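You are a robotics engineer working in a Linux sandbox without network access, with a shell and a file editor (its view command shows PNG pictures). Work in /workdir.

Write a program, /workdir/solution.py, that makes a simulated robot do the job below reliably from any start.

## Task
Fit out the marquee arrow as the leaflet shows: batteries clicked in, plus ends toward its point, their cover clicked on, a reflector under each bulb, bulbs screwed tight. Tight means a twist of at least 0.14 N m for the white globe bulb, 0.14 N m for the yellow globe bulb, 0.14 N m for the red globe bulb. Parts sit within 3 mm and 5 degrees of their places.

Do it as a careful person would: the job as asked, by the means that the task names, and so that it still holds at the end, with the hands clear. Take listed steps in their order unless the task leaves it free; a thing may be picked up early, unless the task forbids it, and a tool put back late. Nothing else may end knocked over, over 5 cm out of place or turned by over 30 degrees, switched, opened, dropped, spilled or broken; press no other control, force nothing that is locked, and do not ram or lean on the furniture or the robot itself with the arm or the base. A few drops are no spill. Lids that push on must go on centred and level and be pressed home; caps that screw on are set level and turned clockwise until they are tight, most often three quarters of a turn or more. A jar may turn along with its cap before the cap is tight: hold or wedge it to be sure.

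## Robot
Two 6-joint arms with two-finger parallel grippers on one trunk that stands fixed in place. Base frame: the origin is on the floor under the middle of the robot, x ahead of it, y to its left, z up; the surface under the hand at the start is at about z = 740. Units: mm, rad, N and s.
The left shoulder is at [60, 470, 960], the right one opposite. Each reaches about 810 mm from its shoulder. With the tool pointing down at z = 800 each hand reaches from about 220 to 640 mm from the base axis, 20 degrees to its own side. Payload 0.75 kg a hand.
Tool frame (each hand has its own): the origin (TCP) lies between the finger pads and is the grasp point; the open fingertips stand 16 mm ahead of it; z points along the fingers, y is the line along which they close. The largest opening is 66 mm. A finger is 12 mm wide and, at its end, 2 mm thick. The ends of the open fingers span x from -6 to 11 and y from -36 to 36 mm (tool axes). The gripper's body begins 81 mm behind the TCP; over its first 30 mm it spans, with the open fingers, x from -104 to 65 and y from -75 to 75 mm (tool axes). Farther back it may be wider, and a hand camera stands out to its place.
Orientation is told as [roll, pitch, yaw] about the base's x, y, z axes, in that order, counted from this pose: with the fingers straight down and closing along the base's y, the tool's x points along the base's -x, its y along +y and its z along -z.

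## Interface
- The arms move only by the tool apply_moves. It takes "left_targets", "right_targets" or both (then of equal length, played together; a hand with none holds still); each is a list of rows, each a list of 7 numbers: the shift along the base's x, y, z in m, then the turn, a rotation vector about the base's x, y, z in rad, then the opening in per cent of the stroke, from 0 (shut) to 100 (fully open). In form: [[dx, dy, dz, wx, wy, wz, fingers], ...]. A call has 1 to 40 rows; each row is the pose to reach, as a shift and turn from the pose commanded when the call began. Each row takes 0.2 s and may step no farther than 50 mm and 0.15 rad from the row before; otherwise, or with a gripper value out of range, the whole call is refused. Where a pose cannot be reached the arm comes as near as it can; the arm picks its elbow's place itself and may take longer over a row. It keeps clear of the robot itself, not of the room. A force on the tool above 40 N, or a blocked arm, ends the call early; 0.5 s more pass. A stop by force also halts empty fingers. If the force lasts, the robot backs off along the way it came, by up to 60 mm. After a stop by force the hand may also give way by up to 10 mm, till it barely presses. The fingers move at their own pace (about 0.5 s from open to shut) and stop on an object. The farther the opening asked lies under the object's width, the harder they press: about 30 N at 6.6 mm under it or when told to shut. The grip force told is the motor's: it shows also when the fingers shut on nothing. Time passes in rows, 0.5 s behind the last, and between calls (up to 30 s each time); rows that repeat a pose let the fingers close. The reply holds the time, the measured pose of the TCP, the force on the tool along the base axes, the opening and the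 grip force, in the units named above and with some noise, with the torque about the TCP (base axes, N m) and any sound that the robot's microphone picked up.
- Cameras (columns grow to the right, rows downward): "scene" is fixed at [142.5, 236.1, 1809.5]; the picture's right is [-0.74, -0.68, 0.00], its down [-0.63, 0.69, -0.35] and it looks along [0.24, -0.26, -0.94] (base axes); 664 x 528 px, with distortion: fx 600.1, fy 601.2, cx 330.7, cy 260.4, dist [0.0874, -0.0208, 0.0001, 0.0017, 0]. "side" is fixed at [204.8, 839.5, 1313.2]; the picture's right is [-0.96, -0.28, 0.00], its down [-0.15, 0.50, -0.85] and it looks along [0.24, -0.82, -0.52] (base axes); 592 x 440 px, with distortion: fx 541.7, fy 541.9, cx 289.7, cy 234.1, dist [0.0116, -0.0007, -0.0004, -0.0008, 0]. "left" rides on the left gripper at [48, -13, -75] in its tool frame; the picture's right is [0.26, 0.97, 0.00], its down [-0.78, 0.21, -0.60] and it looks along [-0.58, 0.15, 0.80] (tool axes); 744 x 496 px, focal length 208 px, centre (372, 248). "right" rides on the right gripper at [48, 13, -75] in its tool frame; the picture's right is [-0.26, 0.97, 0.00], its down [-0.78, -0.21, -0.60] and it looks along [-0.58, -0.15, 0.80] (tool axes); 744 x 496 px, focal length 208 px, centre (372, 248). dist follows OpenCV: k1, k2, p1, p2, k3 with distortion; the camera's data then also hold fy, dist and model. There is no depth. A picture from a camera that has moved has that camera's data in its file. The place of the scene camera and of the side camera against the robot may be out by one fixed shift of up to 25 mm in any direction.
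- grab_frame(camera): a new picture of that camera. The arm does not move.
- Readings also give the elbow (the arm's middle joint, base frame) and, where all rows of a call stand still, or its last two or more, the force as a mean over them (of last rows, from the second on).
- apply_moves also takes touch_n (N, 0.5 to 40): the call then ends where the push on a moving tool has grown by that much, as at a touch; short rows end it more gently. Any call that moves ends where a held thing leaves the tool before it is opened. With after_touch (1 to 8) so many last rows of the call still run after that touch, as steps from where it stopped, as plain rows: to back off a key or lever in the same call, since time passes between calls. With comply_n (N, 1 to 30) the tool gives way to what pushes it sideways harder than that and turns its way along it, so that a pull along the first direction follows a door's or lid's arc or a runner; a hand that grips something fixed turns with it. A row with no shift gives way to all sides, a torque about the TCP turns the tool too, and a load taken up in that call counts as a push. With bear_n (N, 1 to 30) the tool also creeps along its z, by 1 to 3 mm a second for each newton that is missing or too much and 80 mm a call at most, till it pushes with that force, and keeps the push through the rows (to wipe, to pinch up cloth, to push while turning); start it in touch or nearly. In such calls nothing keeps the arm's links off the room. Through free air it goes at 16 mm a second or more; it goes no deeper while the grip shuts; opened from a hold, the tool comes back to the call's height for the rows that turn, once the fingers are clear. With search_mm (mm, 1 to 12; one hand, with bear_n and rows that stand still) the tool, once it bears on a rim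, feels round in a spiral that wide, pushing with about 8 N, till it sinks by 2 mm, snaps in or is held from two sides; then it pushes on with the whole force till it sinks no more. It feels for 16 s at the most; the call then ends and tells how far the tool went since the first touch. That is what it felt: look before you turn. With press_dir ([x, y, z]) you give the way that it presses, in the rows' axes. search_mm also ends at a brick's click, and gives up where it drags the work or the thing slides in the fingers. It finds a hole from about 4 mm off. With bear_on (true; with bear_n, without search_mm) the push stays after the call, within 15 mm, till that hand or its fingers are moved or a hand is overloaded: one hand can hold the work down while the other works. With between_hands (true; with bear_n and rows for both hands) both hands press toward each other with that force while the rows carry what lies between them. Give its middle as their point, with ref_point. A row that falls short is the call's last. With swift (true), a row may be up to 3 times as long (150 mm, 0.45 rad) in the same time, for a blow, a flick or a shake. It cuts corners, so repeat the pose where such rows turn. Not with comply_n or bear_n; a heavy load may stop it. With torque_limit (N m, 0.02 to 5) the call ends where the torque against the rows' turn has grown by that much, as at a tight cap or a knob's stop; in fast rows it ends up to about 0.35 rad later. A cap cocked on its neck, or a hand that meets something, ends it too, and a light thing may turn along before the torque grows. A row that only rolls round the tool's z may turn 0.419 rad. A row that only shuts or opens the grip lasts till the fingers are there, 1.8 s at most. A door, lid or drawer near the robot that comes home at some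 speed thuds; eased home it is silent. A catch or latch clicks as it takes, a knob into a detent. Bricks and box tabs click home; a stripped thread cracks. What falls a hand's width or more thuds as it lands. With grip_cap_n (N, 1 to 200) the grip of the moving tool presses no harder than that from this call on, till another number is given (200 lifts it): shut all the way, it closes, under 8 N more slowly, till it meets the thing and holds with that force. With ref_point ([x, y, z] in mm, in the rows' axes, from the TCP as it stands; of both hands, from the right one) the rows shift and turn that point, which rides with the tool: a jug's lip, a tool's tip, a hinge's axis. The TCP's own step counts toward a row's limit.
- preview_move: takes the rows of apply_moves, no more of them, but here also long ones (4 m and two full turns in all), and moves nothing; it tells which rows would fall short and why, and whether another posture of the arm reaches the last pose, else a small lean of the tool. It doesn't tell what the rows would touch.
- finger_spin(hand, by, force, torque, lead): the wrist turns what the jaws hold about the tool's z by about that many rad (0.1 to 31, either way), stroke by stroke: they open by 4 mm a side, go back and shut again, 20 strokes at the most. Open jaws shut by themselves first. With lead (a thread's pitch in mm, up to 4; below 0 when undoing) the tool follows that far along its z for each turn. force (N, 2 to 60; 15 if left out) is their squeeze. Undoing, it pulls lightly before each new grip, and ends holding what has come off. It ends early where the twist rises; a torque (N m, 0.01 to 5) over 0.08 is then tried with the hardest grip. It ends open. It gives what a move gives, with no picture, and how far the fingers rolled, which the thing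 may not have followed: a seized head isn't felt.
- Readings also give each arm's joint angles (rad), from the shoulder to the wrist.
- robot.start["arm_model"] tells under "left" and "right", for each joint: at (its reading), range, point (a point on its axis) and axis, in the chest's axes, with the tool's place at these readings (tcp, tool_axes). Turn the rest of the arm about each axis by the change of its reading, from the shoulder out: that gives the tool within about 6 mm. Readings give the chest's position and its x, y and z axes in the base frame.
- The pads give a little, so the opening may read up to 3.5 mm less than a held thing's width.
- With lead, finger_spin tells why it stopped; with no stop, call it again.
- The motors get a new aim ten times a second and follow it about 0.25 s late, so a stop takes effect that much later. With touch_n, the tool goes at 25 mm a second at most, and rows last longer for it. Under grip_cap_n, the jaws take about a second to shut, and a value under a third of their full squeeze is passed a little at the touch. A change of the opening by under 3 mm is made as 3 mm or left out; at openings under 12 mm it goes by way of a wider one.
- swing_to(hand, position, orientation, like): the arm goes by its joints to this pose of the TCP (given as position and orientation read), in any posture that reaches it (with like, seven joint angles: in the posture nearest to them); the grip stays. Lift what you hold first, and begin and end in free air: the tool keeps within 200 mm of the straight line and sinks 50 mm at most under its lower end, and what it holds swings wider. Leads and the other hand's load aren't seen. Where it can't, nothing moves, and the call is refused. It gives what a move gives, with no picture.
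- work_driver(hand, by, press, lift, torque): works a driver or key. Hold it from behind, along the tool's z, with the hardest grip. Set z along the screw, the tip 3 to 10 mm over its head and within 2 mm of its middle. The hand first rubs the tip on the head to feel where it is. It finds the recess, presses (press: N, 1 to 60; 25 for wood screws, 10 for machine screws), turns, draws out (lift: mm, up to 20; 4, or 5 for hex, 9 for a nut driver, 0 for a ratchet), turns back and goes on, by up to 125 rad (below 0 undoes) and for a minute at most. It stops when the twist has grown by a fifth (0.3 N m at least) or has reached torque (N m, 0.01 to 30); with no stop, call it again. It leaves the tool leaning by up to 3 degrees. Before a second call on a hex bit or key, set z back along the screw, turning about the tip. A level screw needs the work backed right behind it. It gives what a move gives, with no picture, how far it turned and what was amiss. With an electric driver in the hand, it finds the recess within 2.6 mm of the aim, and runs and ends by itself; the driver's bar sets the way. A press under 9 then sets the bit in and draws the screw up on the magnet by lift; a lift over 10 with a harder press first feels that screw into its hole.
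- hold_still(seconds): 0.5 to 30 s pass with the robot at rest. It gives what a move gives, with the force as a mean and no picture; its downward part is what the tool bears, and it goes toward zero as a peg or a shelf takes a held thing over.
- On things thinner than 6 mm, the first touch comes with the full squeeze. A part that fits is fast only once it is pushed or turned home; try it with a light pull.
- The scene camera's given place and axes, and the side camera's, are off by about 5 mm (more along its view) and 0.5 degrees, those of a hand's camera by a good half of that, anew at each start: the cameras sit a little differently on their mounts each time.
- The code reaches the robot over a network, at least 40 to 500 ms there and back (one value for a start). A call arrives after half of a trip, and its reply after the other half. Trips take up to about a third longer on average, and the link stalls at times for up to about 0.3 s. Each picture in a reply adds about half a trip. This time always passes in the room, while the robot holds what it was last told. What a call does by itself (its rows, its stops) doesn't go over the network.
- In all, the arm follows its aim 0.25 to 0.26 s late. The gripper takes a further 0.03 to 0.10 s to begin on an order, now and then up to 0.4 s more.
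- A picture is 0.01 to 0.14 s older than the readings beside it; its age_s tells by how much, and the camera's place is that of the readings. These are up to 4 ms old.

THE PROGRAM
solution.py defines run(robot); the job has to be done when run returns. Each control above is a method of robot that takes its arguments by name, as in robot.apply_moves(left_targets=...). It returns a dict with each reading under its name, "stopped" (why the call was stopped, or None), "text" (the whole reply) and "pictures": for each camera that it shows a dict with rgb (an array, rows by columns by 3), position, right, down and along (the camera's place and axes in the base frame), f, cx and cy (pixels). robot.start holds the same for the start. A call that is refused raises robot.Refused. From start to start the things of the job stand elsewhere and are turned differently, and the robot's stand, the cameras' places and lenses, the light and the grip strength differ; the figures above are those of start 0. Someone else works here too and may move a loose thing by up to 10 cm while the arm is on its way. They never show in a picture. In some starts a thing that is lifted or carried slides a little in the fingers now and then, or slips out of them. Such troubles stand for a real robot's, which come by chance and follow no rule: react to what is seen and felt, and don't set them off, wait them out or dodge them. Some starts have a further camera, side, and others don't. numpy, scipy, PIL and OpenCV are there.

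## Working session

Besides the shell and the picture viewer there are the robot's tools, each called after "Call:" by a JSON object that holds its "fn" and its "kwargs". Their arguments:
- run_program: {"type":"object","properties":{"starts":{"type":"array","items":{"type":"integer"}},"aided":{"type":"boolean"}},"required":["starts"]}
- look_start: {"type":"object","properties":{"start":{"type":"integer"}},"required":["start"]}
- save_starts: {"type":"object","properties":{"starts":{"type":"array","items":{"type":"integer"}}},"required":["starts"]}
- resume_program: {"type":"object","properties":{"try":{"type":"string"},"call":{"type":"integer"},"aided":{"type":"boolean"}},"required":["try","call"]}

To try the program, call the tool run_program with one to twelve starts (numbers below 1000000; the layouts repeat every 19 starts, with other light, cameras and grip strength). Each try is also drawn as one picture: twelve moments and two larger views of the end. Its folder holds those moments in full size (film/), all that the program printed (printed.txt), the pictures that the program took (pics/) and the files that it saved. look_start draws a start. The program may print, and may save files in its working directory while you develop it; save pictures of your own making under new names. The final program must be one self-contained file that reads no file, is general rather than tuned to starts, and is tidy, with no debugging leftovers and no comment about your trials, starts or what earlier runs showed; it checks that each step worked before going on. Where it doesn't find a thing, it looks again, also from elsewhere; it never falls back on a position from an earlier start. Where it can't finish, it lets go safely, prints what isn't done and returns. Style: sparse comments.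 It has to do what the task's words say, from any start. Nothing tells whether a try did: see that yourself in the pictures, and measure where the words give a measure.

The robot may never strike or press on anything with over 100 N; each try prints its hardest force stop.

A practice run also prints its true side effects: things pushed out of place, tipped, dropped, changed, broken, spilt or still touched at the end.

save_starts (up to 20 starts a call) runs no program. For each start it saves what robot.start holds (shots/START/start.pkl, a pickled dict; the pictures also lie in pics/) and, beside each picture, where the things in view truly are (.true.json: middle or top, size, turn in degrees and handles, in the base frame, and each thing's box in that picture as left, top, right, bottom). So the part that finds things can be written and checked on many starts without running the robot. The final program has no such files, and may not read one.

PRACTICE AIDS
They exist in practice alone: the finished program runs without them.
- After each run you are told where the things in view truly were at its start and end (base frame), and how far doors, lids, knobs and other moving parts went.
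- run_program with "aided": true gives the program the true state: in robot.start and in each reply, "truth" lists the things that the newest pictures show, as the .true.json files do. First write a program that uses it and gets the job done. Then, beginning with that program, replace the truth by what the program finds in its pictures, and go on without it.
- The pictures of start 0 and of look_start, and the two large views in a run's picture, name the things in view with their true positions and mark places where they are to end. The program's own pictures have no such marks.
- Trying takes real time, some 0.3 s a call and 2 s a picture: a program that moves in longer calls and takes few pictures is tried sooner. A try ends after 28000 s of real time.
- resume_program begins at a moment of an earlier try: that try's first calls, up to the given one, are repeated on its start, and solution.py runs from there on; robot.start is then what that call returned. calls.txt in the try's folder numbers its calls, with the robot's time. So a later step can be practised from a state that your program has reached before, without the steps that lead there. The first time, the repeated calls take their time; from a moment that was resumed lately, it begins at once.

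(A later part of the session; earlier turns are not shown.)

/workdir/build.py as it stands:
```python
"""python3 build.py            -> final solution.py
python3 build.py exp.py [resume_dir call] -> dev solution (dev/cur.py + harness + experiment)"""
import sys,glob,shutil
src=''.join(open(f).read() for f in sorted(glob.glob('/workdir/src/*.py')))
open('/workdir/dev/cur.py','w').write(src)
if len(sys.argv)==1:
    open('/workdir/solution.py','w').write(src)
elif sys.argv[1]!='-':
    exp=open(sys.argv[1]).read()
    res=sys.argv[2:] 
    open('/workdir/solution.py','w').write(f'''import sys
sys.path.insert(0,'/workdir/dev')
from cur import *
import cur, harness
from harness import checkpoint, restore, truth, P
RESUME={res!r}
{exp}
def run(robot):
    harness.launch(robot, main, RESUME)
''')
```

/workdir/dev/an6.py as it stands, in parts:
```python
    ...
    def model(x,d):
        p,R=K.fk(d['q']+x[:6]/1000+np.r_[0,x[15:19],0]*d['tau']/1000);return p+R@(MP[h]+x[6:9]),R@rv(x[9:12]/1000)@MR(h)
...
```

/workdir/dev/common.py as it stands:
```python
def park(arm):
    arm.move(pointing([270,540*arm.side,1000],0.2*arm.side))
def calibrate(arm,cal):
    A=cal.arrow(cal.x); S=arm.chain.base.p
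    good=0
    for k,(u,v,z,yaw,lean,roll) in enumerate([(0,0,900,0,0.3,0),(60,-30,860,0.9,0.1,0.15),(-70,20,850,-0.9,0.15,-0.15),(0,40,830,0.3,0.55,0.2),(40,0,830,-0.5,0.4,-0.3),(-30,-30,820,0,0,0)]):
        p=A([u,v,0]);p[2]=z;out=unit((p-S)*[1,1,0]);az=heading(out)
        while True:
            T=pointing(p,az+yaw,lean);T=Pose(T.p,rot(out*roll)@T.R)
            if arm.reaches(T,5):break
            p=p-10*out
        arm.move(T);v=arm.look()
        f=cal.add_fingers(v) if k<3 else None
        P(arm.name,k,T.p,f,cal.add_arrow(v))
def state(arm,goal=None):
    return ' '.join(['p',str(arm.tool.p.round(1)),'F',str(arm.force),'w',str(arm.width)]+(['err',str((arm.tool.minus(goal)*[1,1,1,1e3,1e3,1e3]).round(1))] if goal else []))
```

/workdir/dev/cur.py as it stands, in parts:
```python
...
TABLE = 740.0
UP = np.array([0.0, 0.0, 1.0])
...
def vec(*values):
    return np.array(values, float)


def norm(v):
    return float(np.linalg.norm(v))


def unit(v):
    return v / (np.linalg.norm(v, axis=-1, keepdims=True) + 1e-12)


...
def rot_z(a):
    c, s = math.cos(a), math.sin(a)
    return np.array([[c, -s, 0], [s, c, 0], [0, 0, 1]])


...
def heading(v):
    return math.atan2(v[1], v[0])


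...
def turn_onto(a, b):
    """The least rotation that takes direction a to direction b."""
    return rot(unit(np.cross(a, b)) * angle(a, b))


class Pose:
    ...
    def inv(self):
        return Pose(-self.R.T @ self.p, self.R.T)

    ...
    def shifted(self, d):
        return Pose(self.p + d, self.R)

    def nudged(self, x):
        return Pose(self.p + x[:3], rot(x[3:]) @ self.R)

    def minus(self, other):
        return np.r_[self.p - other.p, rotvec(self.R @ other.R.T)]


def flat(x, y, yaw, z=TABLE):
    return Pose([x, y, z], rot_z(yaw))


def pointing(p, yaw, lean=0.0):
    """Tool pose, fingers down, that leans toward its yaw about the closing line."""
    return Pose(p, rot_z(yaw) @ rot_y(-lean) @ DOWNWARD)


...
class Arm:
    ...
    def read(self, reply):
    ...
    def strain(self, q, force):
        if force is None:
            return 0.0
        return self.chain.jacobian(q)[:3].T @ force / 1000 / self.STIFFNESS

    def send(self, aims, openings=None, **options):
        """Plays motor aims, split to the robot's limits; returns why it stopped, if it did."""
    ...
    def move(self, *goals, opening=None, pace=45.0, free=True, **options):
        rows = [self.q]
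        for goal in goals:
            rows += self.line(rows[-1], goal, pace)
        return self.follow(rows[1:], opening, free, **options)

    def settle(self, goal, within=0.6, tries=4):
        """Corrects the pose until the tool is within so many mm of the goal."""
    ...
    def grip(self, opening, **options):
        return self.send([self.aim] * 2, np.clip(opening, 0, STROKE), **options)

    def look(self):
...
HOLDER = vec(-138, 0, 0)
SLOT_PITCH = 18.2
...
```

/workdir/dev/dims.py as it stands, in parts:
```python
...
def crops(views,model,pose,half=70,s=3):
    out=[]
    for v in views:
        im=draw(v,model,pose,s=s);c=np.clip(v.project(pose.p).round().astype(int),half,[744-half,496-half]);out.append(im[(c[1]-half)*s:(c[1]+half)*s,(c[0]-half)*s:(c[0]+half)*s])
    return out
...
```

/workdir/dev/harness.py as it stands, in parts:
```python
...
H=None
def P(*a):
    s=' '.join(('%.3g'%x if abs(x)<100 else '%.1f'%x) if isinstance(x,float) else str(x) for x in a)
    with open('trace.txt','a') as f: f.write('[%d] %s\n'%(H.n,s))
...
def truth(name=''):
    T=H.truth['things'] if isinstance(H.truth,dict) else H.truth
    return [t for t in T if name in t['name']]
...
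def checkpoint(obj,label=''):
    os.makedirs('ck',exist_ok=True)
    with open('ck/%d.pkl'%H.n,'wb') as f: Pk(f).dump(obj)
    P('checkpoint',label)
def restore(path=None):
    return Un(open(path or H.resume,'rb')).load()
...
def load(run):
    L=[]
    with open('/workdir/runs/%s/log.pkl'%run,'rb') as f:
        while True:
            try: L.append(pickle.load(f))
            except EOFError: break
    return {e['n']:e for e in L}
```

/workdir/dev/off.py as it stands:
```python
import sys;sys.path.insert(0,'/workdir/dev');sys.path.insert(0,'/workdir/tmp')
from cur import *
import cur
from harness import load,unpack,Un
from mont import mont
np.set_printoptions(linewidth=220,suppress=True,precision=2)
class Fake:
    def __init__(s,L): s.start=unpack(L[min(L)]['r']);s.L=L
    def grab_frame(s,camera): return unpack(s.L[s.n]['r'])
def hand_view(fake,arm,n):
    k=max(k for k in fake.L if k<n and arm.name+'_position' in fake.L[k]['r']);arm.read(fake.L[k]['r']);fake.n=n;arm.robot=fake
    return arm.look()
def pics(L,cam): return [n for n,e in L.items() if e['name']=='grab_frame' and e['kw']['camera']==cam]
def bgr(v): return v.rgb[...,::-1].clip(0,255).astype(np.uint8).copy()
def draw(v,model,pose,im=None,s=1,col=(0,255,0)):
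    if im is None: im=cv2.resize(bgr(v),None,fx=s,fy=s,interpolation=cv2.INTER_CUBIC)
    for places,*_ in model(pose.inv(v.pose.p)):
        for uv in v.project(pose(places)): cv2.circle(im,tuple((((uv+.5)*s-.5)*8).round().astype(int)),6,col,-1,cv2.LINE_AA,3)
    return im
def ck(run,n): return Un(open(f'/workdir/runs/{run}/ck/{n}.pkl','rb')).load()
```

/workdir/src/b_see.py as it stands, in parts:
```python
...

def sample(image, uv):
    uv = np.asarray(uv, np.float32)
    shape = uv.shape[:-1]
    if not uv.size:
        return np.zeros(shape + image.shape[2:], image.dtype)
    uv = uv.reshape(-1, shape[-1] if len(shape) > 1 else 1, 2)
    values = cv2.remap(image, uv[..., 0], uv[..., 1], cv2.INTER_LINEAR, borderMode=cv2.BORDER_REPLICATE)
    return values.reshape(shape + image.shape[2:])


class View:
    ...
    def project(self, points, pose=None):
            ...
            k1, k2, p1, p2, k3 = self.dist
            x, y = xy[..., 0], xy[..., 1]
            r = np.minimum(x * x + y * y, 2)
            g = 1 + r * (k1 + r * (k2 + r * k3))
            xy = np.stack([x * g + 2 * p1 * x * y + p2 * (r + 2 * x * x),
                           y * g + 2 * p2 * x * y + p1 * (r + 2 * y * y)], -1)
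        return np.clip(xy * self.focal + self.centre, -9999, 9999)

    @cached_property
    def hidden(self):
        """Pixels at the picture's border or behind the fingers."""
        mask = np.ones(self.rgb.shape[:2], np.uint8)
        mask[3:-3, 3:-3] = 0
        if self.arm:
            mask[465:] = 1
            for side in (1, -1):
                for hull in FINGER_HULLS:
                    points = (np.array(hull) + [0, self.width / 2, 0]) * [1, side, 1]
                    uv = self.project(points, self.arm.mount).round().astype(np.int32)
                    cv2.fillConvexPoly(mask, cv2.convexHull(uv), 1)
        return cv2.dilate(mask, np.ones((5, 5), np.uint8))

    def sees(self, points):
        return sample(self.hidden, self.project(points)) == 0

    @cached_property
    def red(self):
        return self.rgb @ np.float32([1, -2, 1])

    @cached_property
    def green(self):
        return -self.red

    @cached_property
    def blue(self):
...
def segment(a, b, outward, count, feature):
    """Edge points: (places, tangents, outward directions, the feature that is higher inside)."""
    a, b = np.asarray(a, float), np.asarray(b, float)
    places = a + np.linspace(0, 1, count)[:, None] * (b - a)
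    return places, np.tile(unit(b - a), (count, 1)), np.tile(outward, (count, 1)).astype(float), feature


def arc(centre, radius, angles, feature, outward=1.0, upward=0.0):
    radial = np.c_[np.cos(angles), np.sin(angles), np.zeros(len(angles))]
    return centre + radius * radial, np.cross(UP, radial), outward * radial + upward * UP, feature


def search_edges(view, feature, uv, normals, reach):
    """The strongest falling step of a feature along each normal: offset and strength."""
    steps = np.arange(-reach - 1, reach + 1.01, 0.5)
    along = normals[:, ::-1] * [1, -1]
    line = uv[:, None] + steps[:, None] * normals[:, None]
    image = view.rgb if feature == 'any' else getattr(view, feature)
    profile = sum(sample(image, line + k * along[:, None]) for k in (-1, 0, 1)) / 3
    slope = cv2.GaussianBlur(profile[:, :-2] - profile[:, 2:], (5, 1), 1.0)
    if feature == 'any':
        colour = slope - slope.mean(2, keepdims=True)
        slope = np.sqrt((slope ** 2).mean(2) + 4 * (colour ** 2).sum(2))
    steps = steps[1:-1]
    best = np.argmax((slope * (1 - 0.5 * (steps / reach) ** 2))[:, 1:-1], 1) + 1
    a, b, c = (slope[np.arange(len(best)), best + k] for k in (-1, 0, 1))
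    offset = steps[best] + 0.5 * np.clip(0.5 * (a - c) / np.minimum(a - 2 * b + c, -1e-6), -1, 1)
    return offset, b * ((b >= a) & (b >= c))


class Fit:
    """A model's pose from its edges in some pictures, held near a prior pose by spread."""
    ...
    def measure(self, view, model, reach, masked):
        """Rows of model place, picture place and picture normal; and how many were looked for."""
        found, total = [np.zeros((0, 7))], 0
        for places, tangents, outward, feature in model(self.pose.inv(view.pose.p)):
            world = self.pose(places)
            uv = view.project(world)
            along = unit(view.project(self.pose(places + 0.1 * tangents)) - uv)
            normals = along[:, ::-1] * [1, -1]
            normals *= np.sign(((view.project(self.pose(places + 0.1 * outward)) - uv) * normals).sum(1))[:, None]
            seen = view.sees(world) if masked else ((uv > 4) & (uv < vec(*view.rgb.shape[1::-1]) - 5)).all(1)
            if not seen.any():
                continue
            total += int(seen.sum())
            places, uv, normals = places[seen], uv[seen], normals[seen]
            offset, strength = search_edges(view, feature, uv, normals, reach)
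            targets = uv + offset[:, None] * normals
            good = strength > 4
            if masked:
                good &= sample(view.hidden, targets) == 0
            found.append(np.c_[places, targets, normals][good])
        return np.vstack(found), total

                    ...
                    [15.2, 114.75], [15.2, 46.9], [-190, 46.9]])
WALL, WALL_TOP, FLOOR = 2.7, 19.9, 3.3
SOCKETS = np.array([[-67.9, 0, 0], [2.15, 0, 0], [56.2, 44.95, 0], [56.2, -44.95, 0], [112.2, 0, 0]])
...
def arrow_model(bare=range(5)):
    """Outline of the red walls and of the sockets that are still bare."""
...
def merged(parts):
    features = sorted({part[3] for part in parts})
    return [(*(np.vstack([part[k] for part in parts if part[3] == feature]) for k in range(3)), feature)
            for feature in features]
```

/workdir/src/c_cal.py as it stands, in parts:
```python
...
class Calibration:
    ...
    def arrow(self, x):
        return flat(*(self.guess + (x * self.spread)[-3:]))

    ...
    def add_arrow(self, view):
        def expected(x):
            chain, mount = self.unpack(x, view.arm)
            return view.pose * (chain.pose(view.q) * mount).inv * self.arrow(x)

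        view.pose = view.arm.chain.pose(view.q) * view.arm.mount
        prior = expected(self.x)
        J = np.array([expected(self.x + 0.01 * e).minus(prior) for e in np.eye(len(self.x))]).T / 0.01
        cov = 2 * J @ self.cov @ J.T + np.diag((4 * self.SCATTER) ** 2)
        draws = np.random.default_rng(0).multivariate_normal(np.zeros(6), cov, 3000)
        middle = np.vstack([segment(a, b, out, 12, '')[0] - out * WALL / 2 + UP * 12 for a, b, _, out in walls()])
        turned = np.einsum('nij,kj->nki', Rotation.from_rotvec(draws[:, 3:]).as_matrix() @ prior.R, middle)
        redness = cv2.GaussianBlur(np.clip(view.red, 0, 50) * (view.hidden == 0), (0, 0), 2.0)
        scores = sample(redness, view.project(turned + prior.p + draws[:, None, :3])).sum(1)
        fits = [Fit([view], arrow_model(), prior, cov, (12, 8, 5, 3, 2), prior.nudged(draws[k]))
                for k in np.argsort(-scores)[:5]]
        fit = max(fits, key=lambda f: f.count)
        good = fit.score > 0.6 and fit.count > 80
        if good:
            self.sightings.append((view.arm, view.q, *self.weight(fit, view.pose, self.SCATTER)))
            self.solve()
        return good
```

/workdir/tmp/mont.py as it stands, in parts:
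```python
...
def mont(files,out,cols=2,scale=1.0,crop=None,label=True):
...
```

View /workdir/tmp/a.png

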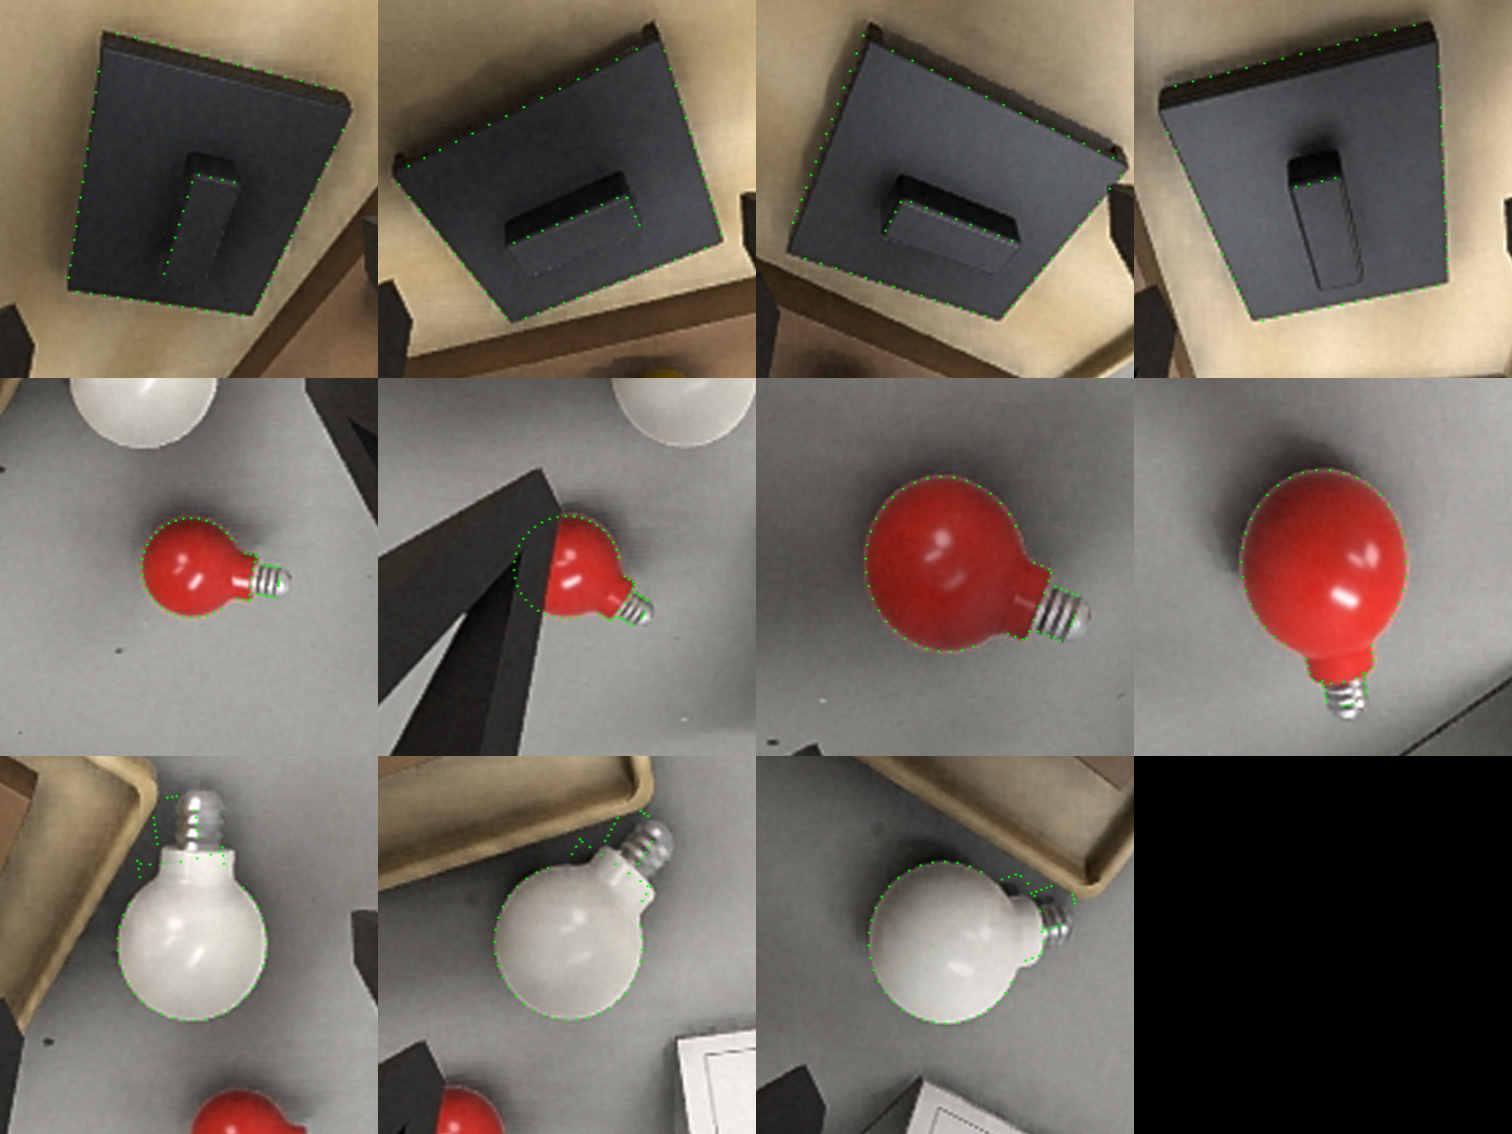

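```bash
cd /workdir && python3 - <<'E'
s=open('src/b_see.py').read()
s=s.replace('''    @cached_property
    def dark(self):
        return -self.bright
''','''    @cached_property
    def dark(self):
        return -self.bright

    @cached_property
    def gradients(self):
        smooth = cv2.GaussianBlur(self.rgb, (0, 0), 1.1)
        return [cv2.Sobel(smooth, -1, *order, ksize=1) for order in ((1, 0), (0, 1))]

    def edginess(self, points, tangents, outward, feature):
        """How much each point lies on such an edge, from -1 to 1; 0 where it is hidden."""
        uv = self.project(points)
        normals = unit(self.project(points + 0.1 * tangents) - uv)[..., ::-1] * [1, -1]
        normals *= np.sign(((self.project(points + 0.1 * outward) - uv) * normals).sum(-1, keepdims=True))
        across, down = (sample(gradient, uv) for gradient in self.gradients)
        fall = strength(-across * normals[..., :1] - down * normals[..., 1:], feature)
        slant = strength(across * normals[..., 1:] - down * normals[..., :1], feature)
        return np.tanh((fall - np.abs(slant)) / 16) * (sample(self.hidden, uv) == 0)
''')
a=s.index("    @cached_property\n    def red");b=s.index("    @cached_property\n    def gradients")
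s=s[:a]+s[b:]
s=s.replace('''

def sample(image, uv):''','''
FEATURES = {'red': (1, -2, 1), 'green': (-1, 2, -1), 'blue': (-1, 0, 1),
            'bright': (0.3, 0.4, 0.3), 'dark': (-0.3, -0.4, -0.3)}


def strength(rgb, feature):
    """A colour, or a step in colour, as a number; the feature 'any' counts every difference."""
    if feature == 'any':
        colour = rgb - rgb.mean(-1, keepdims=True)
        return np.sqrt((rgb ** 2).mean(-1) + 4 * (colour ** 2).sum(-1))
    return rgb @ np.float32(FEATURES[feature])


def sample(image, uv):''')
a=s.index("    image = view.rgb if feature");b=s.index("    steps = steps[1:-1]")
s=s[:a]+'''    profile = sum(sample(view.rgb, line + k * along[:, None]) for k in (-1, 0, 1)) / 3
    slope = strength(cv2.GaussianBlur(profile[:, :-2] - profile[:, 2:], (5, 1), 1.0), feature)
'''+s[b:]
s=s.replace("offset, strength = search_edges","offset, steepness = search_edges").replace("good = strength > 4","good = steepness > 4")
open('src/b_see.py','w').write(s)
s=open('src/c_cal.py').read()
s=s.replace("np.clip(view.red, 0, 50)","np.clip(strength(view.rgb, 'red'), 0, 50)")
s=s.replace("return flat(*(self.guess + (x * self.spread)[-3:]))","return flat(*(self.guess + (x * self.spread)[-3:]), ARROW_FOOT)")
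open('src/c_cal.py','w').write(s)
s=open('src/b_see.py').read()
s=s.replace("WALL, WALL_TOP, FLOOR = 2.7, 19.9, 3.3","ARROW_FOOT, WALL, WALL_TOP, FLOOR = TABLE + 2, 2.7, 19.9, 3.3")
open('src/b_see.py','w').write(s)
E
cat > src/d_parts.py <<'E'


# --------------------------------------------------------------- the parts
# Frames: battery, z to its plus end from its middle; bulb, z away from its base from the
# globe's middle; reflector and cover, z up from the foot, the cover's x along its handle.

GLOBE, BULB_LENGTH = 20.0, 38.0
ROUND = np.linspace(0, 2 * math.pi, 36, endpoint=False)


def flanks(eye, radius, low, high, count, feature):
    """The two straight outlines of a cylinder along z, and the angles that face the eye."""
    facing, half = heading(eye), math.acos(min(1, radius / max(norm(eye[:2]), 1e-6)))
    radials = [rot_z(facing + side * half)[:, 0] for side in (1, -1)]
    lines = [segment(radius * r + low * UP, radius * r + high * UP, r, count, feature) for r in radials]
    return lines, facing + half * np.linspace(-0.75, 0.75, 7)


def battery_model(eye):
    green, facing = flanks(eye, 6.8, -22, 6, 10, 'green')
    white, _ = flanks(eye, 6.9, 11, 21, 4, 'any')
    ends = [arc(z * UP, 6.9, facing, feature, 0, up)
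            for z, feature, up in ((8.2, 'green', 1), (-25, 'green', -1), (23.5, 'any', 1))]
    return merged(green + white + ends)


def reflector_model(eye):
    return merged([arc(16 * UP, 24.1, ROUND, 'blue'), arc(3 * UP, 10, ROUND[::2], 'blue', -1)])


def cover_model(eye):
    parts = []
    for s in (1, -1):
        z = 0 if s * eye[0] > 32.5 else 8.4
        parts += [segment([32.5 * s, -25, z], [32.5 * s, 25, z], [s, 0, 0], 14, 'dark'),
                  segment([-28, 28.3 * s, 8.4], [28, 28.3 * s, 8.4], [0, s, 0], 14, 'any')]
        if s * eye[0] > 23:
            parts.append(segment([15 * s, -4, 19.6], [15 * s, 4, 19.6], [s, 0, 0], 4, 'bright'))
        if s * eye[1] > 13:
            parts.append(segment([-13, 5.1 * s, 19.6], [13, 5.1 * s, 19.6], [0, s, 0], 8, 'bright'))
    return merged(parts)


def clear_of_globe(points, eye):
    """Which points the eye sees past a globe at the origin."""
    rays = unit(points - eye)
    depth = -(rays @ eye)
    return (np.linalg.norm(np.cross(rays, eye), axis=-1) > GLOBE + 0.5) | (np.linalg.norm(points - eye, axis=-1) < depth)


def globe_model(eye):
    d = norm(eye)
    places, tangents, outward, feature = arc(UP * GLOBE ** 2 / d, math.sqrt(max(1, 1 - (GLOBE / d) ** 2) * 0 + GLOBE ** 2 * max(0.01, 1 - (GLOBE / d) ** 2)), ROUND, 'any')
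    R = turn_onto(UP, eye).T
    return [(places @ R, tangents @ R, outward @ R, feature)]


def bulb_model(eye):
    (places, tangents, outward, _), = globe_model(eye)
    bare = -outward[:, 2] < 0.8 * norm(unit(eye)[:2]) + 1.5 * max(0, unit(eye)[2] - 0.75)
    neck, facing = flanks(eye, 8.9, -19.5, -24, 4, 'any')
    base, _ = flanks(eye, 5.8, -26.5, -34, 5, 'any')
    stem = merged(neck + base + [arc(-24.7 * UP, 8.9, facing, 'any', 0, -1)])[0]
    seen = clear_of_globe(stem[0], eye)
    return merged([(places[bare], tangents[bare], outward[bare], 'any'), (*(part[seen] for part in stem[:3]), 'any')])


def locate(views, model, prior, radius, spread, turns=(0.0,)):
    """The best fit of a model that lies within radius of a pose, at the same height."""
    steps = np.arange(-radius, radius + 0.1, 1.25)
    shifts = np.array([[x, y, 0] for x in steps for y in steps if math.hypot(x, y) <= radius + 0.1])
    candidates = []
    for turn in turns:
        pose = prior.nudged(vec(0, 0, 0, 0, 0, turn))
        scores = 0
        for view in views:
            for places, tangents, outward, feature in model(pose.inv(view.pose.p)):
                scores += view.edginess(pose(places) + shifts[:, None], tangents @ pose.R.T, outward @ pose.R.T, feature).sum(1)
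        candidates += [(scores[k], pose.shifted(shifts[k])) for k in np.argsort(-scores)[:2]]
    candidates.sort(key=lambda c: -c[0])
    fits = [Fit(views, model, pose, spread, (4, 3, 2, 2)) for _, pose in candidates[:3]]
    return max(fits, key=lambda fit: fit.count)


def bulb_axis(views, centre, near=UP, within=math.pi):
    """The direction from a bulb's base to its globe that best explains the pictures."""
    k = np.arange(4000) + 0.5
    z = 1 - 2 * k / len(k)
    axes = np.c_[np.cos(2.39996 * k), np.sin(2.39996 * k), z] * np.c_[(np.sqrt(1 - z * z),) * 2 + (z * 0 + 1,)]
    axes = axes[axes @ near >= math.cos(within)][:, None]
    outline = np.array([(depth, side * radius) for side in (1, -1) for depth, radius in
                        ((20, 8.9), (22, 8.9), (24, 8.9), (27, 5.8), (29.5, 5.8), (32, 5.8), (34, 5.8))])
    neck = np.array([(depth, side) for depth in (20.5, 23) for side in (-6, -2, 2, 6)])
    scores = 0
    for view in views:
        eye = view.pose.p - centre
        sideways = unit(np.cross(axes, eye))
        points = sideways * outline[:, 1:] - axes * outline[:, :1]
        edges = view.edginess(centre + points, axes, sideways, 'any')
        scores += ((edges - 0.3) * clear_of_globe(points, eye) * view.sees(centre + points)).sum(1)
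        ring = centre + 0.7 * globe_model(eye)[0][0]
        own = np.median(sample(view.rgb, view.project(ring[view.sees(ring)])), 0) if view.sees(ring).any() else None
        if own is not None:
            points = sideways * neck[:, 1:] - axes * neck[:, :1]
            colours = sample(view.rgb, view.project(centre + points)) + 8
            hue = np.linalg.norm(unit(colours) - unit(own + 8), axis=-1)
            shade = np.minimum(np.log(colours.sum(-1) / (own + 8).sum()), 0)
            alike = np.exp(-(hue / 0.12) ** 2 - (shade / 0.4) ** 2)
            scores += ((alike - 0.5) * clear_of_globe(points, eye) * view.sees(centre + points)).sum(1)
    return axes[np.argmax(scores), 0], float(np.max(scores))
E
python3 - <<'E'
s=open('/workdir/src/d_parts.py').read()
a=s.index("    places, tangents, outward, feature = arc(UP * GLOBE");b=s.index("    R = turn_onto(UP, eye).T")
s=s[:a]+"    radius = GLOBE * math.sqrt(max(0.01, 1 - (GLOBE / d) ** 2))\n    places, tangents, outward, feature = arc(UP * GLOBE ** 2 / d, radius, ROUND, 'any')\n"+s[b:]
s=s.replace("""    axes = np.c_[np.cos(2.39996 * k), np.sin(2.39996 * k), z] * np.c_[(np.sqrt(1 - z * z),) * 2 + (z * 0 + 1,)]
""","""    axes = np.c_[np.sqrt(1 - z * z)[:, None] * np.c_[np.cos(2.39996 * k), np.sin(2.39996 * k)], z]
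""")
open('/workdir/src/d_parts.py','w').write(s)
E
python3 build.py - && cat > tmp/q.py <<'E'
from dims import *
import time
L=load('007_start4');F=Fake(L);arms,cal=ck('004_start4',27);Lf,R=arms
V={n:hand_view(F,a,n) for a in arms for n in pics(L,a.name)}
ims=[]
for c,ns in((vec(635,-331,757),(43,45,51,53)),(vec(558,-263,757),(43,45,47,49)),(vec(398,-315,782),(39,41,34,36))):
  for vs in [[V[n]] for n in ns]+[[V[n] for n in ns[:2]],[V[n] for n in ns[2:]]]:
    t=time.time()
    f=locate(vs,globe_model,Pose(c),12,[8,8,2,1e-3,1e-3,1e-3]);a,s=bulb_axis(vs,f.pose.p)
    g=Fit(vs,bulb_model,Pose(f.pose.p,turn_onto(UP,a)),[3,3,2,.1,.1,.1],(3,2,2))
    print(len(vs),f.pose.p,'%.2f'%f.score,a,'%.1f'%s,g.pose.R[:,2],'%.2f'%g.score,'%.2fs'%(time.time()-t));ims+=crops(vs[:1],bulb_model,g.pose,60,2)
for m,T,ns,tu in((battery_model,Pose([285,320,749],turn_onto(UP,vec(0,1,0))),(62,64,66),(-.1,0,.1)),(reflector_model,Pose([370,241,742]),(68,70),(0,)),(cover_model,Pose([322,-322,742]),(30,32,34,36),np.arange(0,3.14,.1))):
  for n in ns:
    t=time.time();f=locate([V[n]],m,T,12,[8,8,1.5,.01,.01,.1],tu);print(f.pose.p,f.pose.R[:,2],np.degrees(f.pose.yaw),'%.2f'%f.score,'%.2fs'%(time.time()-t))
mont(ims,'/workdir/tmp/a.png',6,1)
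E
./py tmp/q.py
```

```text
1 [ 632.65 -337.12  756.24] 0.50 [ 0.03 -0.84 -0.55] 8.7 [ 0.02 -0.83 -0.55] 0.43 0.06s
1 [ 632.79 -329.87  757.05] 0.00 [ 0.76 -0.19 -0.63] 6.9 [ 0.75 -0.19 -0.63] 0.33 0.05s
1 [ 632.72 -337.5   754.45] 0.75 [-0.68 -0.62 -0.39] 6.0 [-0.72 -0.61 -0.33] 0.85 0.05s
1 [ 632.28 -336.29  755.57] 0.81 [-0.49 -0.49 -0.72] 6.3 [-0.51 -0.5  -0.7 ] 0.62 0.06s
2 [ 633.04 -337.69  755.85] 0.55 [ 0.15 -0.76 -0.63] 7.8 [ 0.17 -0.74 -0.65] 0.33 0.09s
2 [ 632.1  -336.5   756.04] 0.64 [-0.68 -0.62 -0.39] 11.2 [-0.67 -0.63 -0.39] 0.73 0.09s
1 [ 564.61 -269.68  756.21] 0.83 [ 0.46 -0.83  0.31] 10.8 [ 0.44 -0.81  0.38] 0.85 0.05s
1 [ 564.37 -269.7   756.17] 0.86 [ 0.46 -0.83  0.31] 10.3 [ 0.43 -0.82  0.37] 0.89 0.05s
1 [ 564.44 -269.92  756.2 ] 0.97 [ 0.67 -0.21 -0.71] 4.4 [ 0.67 -0.22 -0.71] 0.57 0.06s
1 [ 564.87 -269.74  755.98] 0.89 [-0.25  0.32 -0.91] 3.3 [-0.26  0.32 -0.91] 0.53 0.06s
2 [ 564.6  -269.75  755.99] 0.81 [ 0.46 -0.83  0.31] 20.0 [ 0.44 -0.82  0.37] 0.89 0.10s
2 [ 564.83 -269.69  755.73] 0.92 [ 0.41  0.26 -0.88] 3.9 [ 0.41  0.25 -0.88] 0.60 0.10s
1 [ 398.99 -314.34  781.81] 0.92 [ 0.68 -0.12 -0.73] 4.8 [ 0.68 -0.13 -0.73] 0.59 0.06s
1 [ 398.74 -314.99  781.48] 0.86 [ 0.35  0.56 -0.75] 7.0 [ 0.36  0.57 -0.74] 0.67 0.06s
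1 [ 399.17 -314.51  781.7 ] 0.78 [ 0.66  0.5  -0.56] 8.1 [ 0.69  0.46 -0.55] 0.74 0.06s
1 [ 397.93 -315.63  782.32] 0.88 [ 0.15  0.76 -0.64] 3.4 [ 0.14  0.76 -0.63] 0.59 0.06s
2 [ 399.14 -314.45  781.36] 0.78 [-0.03 -0.02  1.  ] 0.0 [-0.01  0.    1.  ] 0.84 0.10s
2 [ 398.05 -315.45  782.3 ] 0.81 [ 0.66  0.5  -0.56] 8.4 [ 0.66  0.5  -0.55] 0.56 0.09s
[290.08 314.   749.47] [-0.02  1.   -0.  ] 1.1442308561990564 0.53 0.04s
[290.58 313.87 749.04] [ 0.02  1.   -0.  ] -1.0229498185203096 0.67 0.04s
[289.89 313.61 749.2 ] [0.01 1.   0.  ] -0.4707204879012099 0.67 0.04s
[374.6  235.32 742.61] [-0.  0.  1.] -0.003221420748340957 0.76 0.02s
[374.16 235.46 742.86] [ 0. -0.  1.] -0.006933003983243265 0.81 0.03s
[ 327.51 -326.79  741.93] [-0.   -0.01  1.  ] 100.4329236391125 0.91 0.18s
[ 328.05 -326.74  741.63] [ 0. -0.  1.] 100.07750932166329 0.85 0.18s
[ 328.02 -326.48  741.6 ] [-0.  0.  1.] 100.13190993984985 0.80 0.16s
[ 327.76 -327.36  741.98] [-0.  0.  1.] 100.19179471898133 0.97 0.16s
```

View /workdir/tmp/a.png

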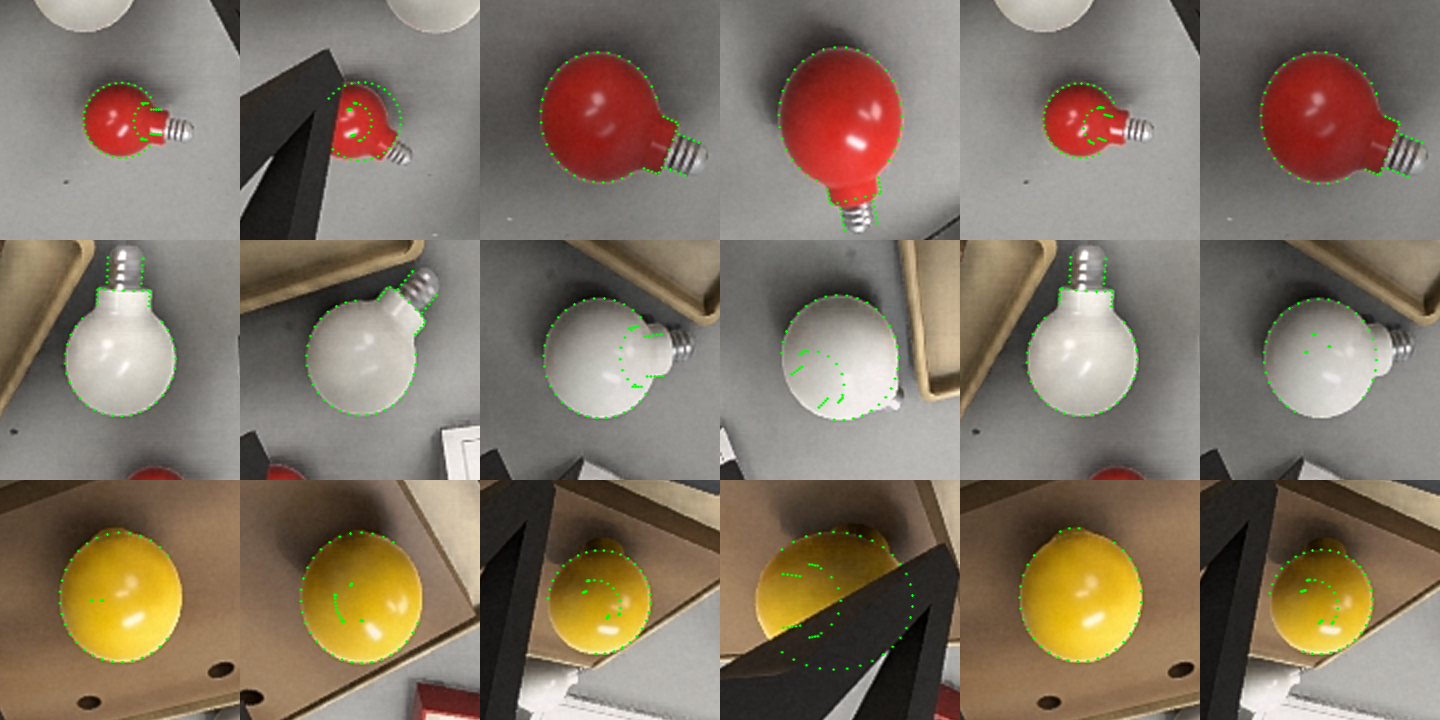

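```bash
cd /workdir && python3 - <<'E'
s=open('/workdir/src/d_parts.py').read()
a=s.index("    neck = np.array([(depth, side)")
s=s[:a]+'''    neck = np.array([(depth, side) for depth in (19, 21.5, 24) for side in (-6, -2, 2, 6)])
    base = np.array([(depth, side) for depth in (28, 31, 34, 37) for side in (-3, 0, 3)])
    scores = 0
    for view in views:
        eye = view.pose.p - centre
        ring = centre + 0.7 * globe_model(eye)[0][0]
        if not view.sees(ring).any():
            continue
        own = np.median(sample(view.rgb, view.project(ring[view.sees(ring)])), 0) + 8
        sideways = unit(np.cross(axes, eye))

        def at(spots):
            points = sideways * spots[:, 1:] - axes * spots[:, :1]
            beside = np.linalg.norm(np.cross(unit(points - eye), eye), axis=-1) > GLOBE + 0.7
            seen = view.sees(centre + points) & clear_of_globe(points, eye)
            return centre + points, seen & beside, seen & ~beside

        def alike(points):
            colours = sample(view.rgb, view.project(points)) + 8
            hue = np.linalg.norm(unit(colours) - unit(own), axis=-1)
            shade = np.minimum(np.log(colours.sum(-1) / own.sum()), 0)
            return np.exp(-(hue / 0.12) ** 2 - (shade / 0.4) ** 2)

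        points, beside, before = at(outline)
        scores += ((view.edginess(points, axes, sideways, 'any') - 0.3) * (beside | before)).sum(1)
        points, beside, _ = at(neck)
        scores += ((alike(points) - 0.5) * beside).sum(1)
        points, beside, before = at(base)
        ribs = np.abs(view.edginess(points, sideways, axes, 'bright'))
        scores += ((0.5 - alike(points)) * before + (ribs - 0.25) * (beside | before)).sum(1)
    return axes[np.argmax(scores), 0], float(np.max(scores))
'''
open('/workdir/src/d_parts.py','w').write(s)
E
python3 build.py - && ./py tmp/q.py | head -18
cat >> dev/common.py <<'E'
LEVEL=[8,8,1.5,.01,.01,.1]
def local(view,frame):
    v=copy.copy(view);v.pose=frame.inv*view.pose;return v
def snap(robot,*cams):
    for c in cams: robot.grab_frame(camera=c)
def push(arm,force,rows=3,**kw):
    aims=[arm.aim+arm.strain(arm.q,force)*t for t in np.linspace(0,1,rows+1)[1:]]
    return arm.send(aims,**kw)
E
cat > dev/e4.py <<'E'
exec(open('/workdir/dev/common.py').read())
def main(robot):
    arms,cal=restore();L,R=arms
    A=cal.arrow(cal.x);A.p[2]=740  # old frame: table at 738
    R.move(pointing([470,-80,830],1.57,0.5))
    R.move(pointing([423,-75,800],1.57,0.3))
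    for (y,sg,slot,yaw) in ((244,-1,0,-1.57),(314,1,1,1.57),(384,-1,-1,-1.57)):
        L.move(pointing([290,y,850],yaw));L.move(pointing([290,y,795],yaw),opening=36)
        f=locate([L.look()],battery_model,Pose([290,y,749.4],turn_onto(UP,vec(0,sg,0))),10,LEVEL,(-.06,0,.06));B=f.pose;P('bat',B.p,B.R[:,2],f.score)
        G=pointing(B.p+UP*13.5,heading(B.R[:,2]));L.move(G.shifted(UP*10));L.move(G,pace=10);L.settle(G);P('at',state(L,G))
        L.grip(0);P('grip',state(L,G),L.reply['left_grasp_force']);H=L.tool.inv*B
        L.move(G.shifted(UP*40));v=L.look();f=Fit([local(v,L.tool)],battery_model,H,[2,.5,2,.05,.05,.05],(4,3,2));P('held',H.p,f.pose.p,f.pose.R[:,2],f.score);H=f.pose
        goal=A(HOLDER+[0,slot*SLOT_PITCH,13])
        def tool(dz):
            R0=pointing([0,0,0],A.yaw).R;R0=turn_onto(R0@H.R[:,2],A.R[:,0])@R0
            return Pose(goal+UP*dz-R0@H.p,R0)
        L.move(tool(50));L.move(tool(24));v=L.look();f=Fit([v],arrow_model(),A,[3,3,.5,.003,.003,.02],(4,3,2));P('arrow',f.pose.minus(A),f.score)
        A=flat(*f.pose.p[:2],f.pose.yaw);goal=A(HOLDER+[0,slot*SLOT_PITCH,13])
        L.move(tool(18),pace=10);L.settle(tool(18),.4,6);P('over',state(L,tool(0)));R.look()
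        for dz in(15,12,9,6,3,0): L.move(tool(dz),free=False);P('dz',dz,state(L,tool(0)))
        R.look();L.look()
        for k in range(5): push(L,-UP*5,2);P('push',5*k+5,state(L,tool(0)))
        R.look();push(L,UP*25);P('eased',state(L,tool(0)))
        L.grip(18);P('open',state(L,tool(0)));L.move(tool(45));L.look();P(truth('green'))
        checkpoint((arms,cal))
E
python3 build.py dev/e4.py 004_start4 27
```

```text
1 [ 632.65 -337.12  756.24] 0.50 [ 0.46 -0.64 -0.62] 12.3 [ 0.46 -0.63 -0.62] 0.52 0.09s
1 [ 632.79 -329.87  757.05] 0.00 [ 0.76 -0.19 -0.63] 12.5 [ 0.75 -0.19 -0.63] 0.33 0.09s
1 [ 632.72 -337.5   754.45] 0.75 [-0.52 -0.66 -0.54] 12.8 [-0.57 -0.66 -0.5 ] 0.69 0.09s
1 [ 632.28 -336.29  755.57] 0.81 [-0.65 -0.57 -0.5 ] 11.3 [-0.65 -0.61 -0.45] 0.81 0.09s
2 [ 633.04 -337.69  755.85] 0.55 [-0.41 -0.76 -0.51] 12.5 [-0.42 -0.75 -0.51] 0.60 0.15s
2 [ 632.1  -336.5   756.04] 0.64 [-0.6  -0.63 -0.49] 22.1 [-0.67 -0.63 -0.4 ] 0.71 0.15s
1 [ 564.61 -269.68  756.21] 0.83 [ 0.44 -0.82  0.38] 16.8 [ 0.44 -0.81  0.39] 0.85 0.08s
1 [ 564.37 -269.7   756.17] 0.86 [ 0.36 -0.8   0.48] 15.8 [ 0.38 -0.81  0.45] 0.85 0.08s
1 [ 564.44 -269.92  756.2 ] 0.97 [ 0.46 -0.83  0.31] 8.1 [ 0.45 -0.83  0.34] 0.87 0.09s
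1 [ 564.87 -269.74  755.98] 0.89 [ 0.53 -0.78  0.32] 5.5 [ 0.52 -0.78  0.34] 0.81 0.09s
2 [ 564.6  -269.75  755.99] 0.81 [ 0.44 -0.82  0.38] 31.6 [ 0.43 -0.81  0.39] 0.84 0.15s
2 [ 564.83 -269.69  755.73] 0.92 [ 0.46 -0.83  0.31] 12.1 [ 0.45 -0.82  0.35] 0.84 0.15s
1 [ 398.99 -314.34  781.81] 0.92 [ 0.53 -0.18 -0.83] 5.5 [ 0.53 -0.16 -0.83] 0.47 0.09s
1 [ 398.74 -314.99  781.48] 0.86 [ 0.55  0.45 -0.7 ] 5.4 [ 0.53  0.46 -0.71] 0.59 0.09s
1 [ 399.17 -314.51  781.7 ] 0.78 [ 0.89  0.27 -0.36] 7.0 [ 0.89  0.28 -0.36] 0.55 0.09s
1 [ 397.93 -315.63  782.32] 0.88 [-0.92 -0.38  0.11] 2.4 [-0.92 -0.38  0.11] 0.60 0.09s
2 [ 399.14 -314.45  781.36] 0.78 [-0.83 -0.47  0.29] 4.5 [-0.83 -0.48  0.27] 0.74 0.15s
2 [ 398.05 -315.45  782.3 ] 0.81 [ 0.86  0.28 -0.43] 6.2 [ 0.84  0.27 -0.46] 0.60 0.16s
```

Call:
{"fn": "resume_program", "kwargs": {"try": "004_start4", "call": 27, "aided": true}}

```text
start 4: the program ran to its end; ended at 212 s after 127 calls; force stops 3, the hardest at 45 N; side effects: none; picture: runs/008_start4/film.png
truly, at the start (base frame, mm): red marquee arrow middle [413.0, -20.0, 752.0], turned -90.0 degrees; silver reflector middle [366.0, 392.0, 752.0], turned 90.0 degrees; silver reflector middle [365.0, 314.0, 752.0], turned 90.0 degrees; silver reflector middle [365.0, 236.0, 752.0], turned 90.0 degrees; silver reflector middle [498.0, 343.0, 752.0], turned -150.0 degrees; silver reflector middle [460.0, 271.0, 752.0], turned 90.0 degrees; green battery middle [281.0, 384.0, 751.0], turned -90.0 degrees; green battery middle [280.0, 314.0, 751.0], turned 90.0 degrees; green battery middle [280.0, 244.0, 751.0], turned -90.0 degrees; battery cover middle [317.0, -327.0, 754.0], turned -80.0 degrees; white globe bulb middle [388.0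, -395.0, 775.0], turned 90.0 degrees; white globe bulb middle [550.0, -263.0, 755.0], turned 94.0 degrees; yellow globe bulb middle [478.0, -429.0, 775.0], turned 90.0 degrees; yellow globe bulb middle [388.0, -315.0, 775.0], turned 90.0 degrees; red globe bulb middle [627.0, -331.0, 762.0], turned 160.0 degrees; bulb tray middle [388.0, -355.0, 749.0], turned -90.0 degrees
truly, at the end (base frame, mm): red marquee arrow middle [431.0, -30.0, 752.0], turned -93.0 degrees; silver reflector middle [366.0, 392.0, 752.0], turned 90.0 degrees; silver reflector middle [365.0, 314.0, 752.0], turned 90.0 degrees; silver reflector middle [365.0, 236.0, 752.0], turned 90.0 degrees; silver reflector middle [498.0, 343.0, 752.0], turned -150.0 degrees; silver reflector middle [460.0, 272.0, 752.0], turned 90.0 degrees; green battery middle [413.0, 103.0, 764.0], turned -108.0 degrees; green battery middle [458.0, 100.0, 761.0], turned -144.0 degrees; green battery middle [437.0, 108.0, 756.0], turned -91.0 degrees; battery cover middle [317.0, -327.0, 754.0], turned -80.0 degrees; white globe bulb middle [388.0, -395.0, 775.0], turned 90.0 degrees; white globe bulb middle [550.0, -263.0, 755.0], turned 94.0 degrees; yellow globe bulb middle [478.0, -429.0, 775.0], turned 90.0 degrees; yellow globe bulb middle [388.0, -315.0, 775.0], turned 90.0 degrees; red globe bulb middle [627.0, -331.0, 762.0], turned 160.0 degrees; reflector tray middle [391.0, 314.0, 746.0], turned -90.0 degrees
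```

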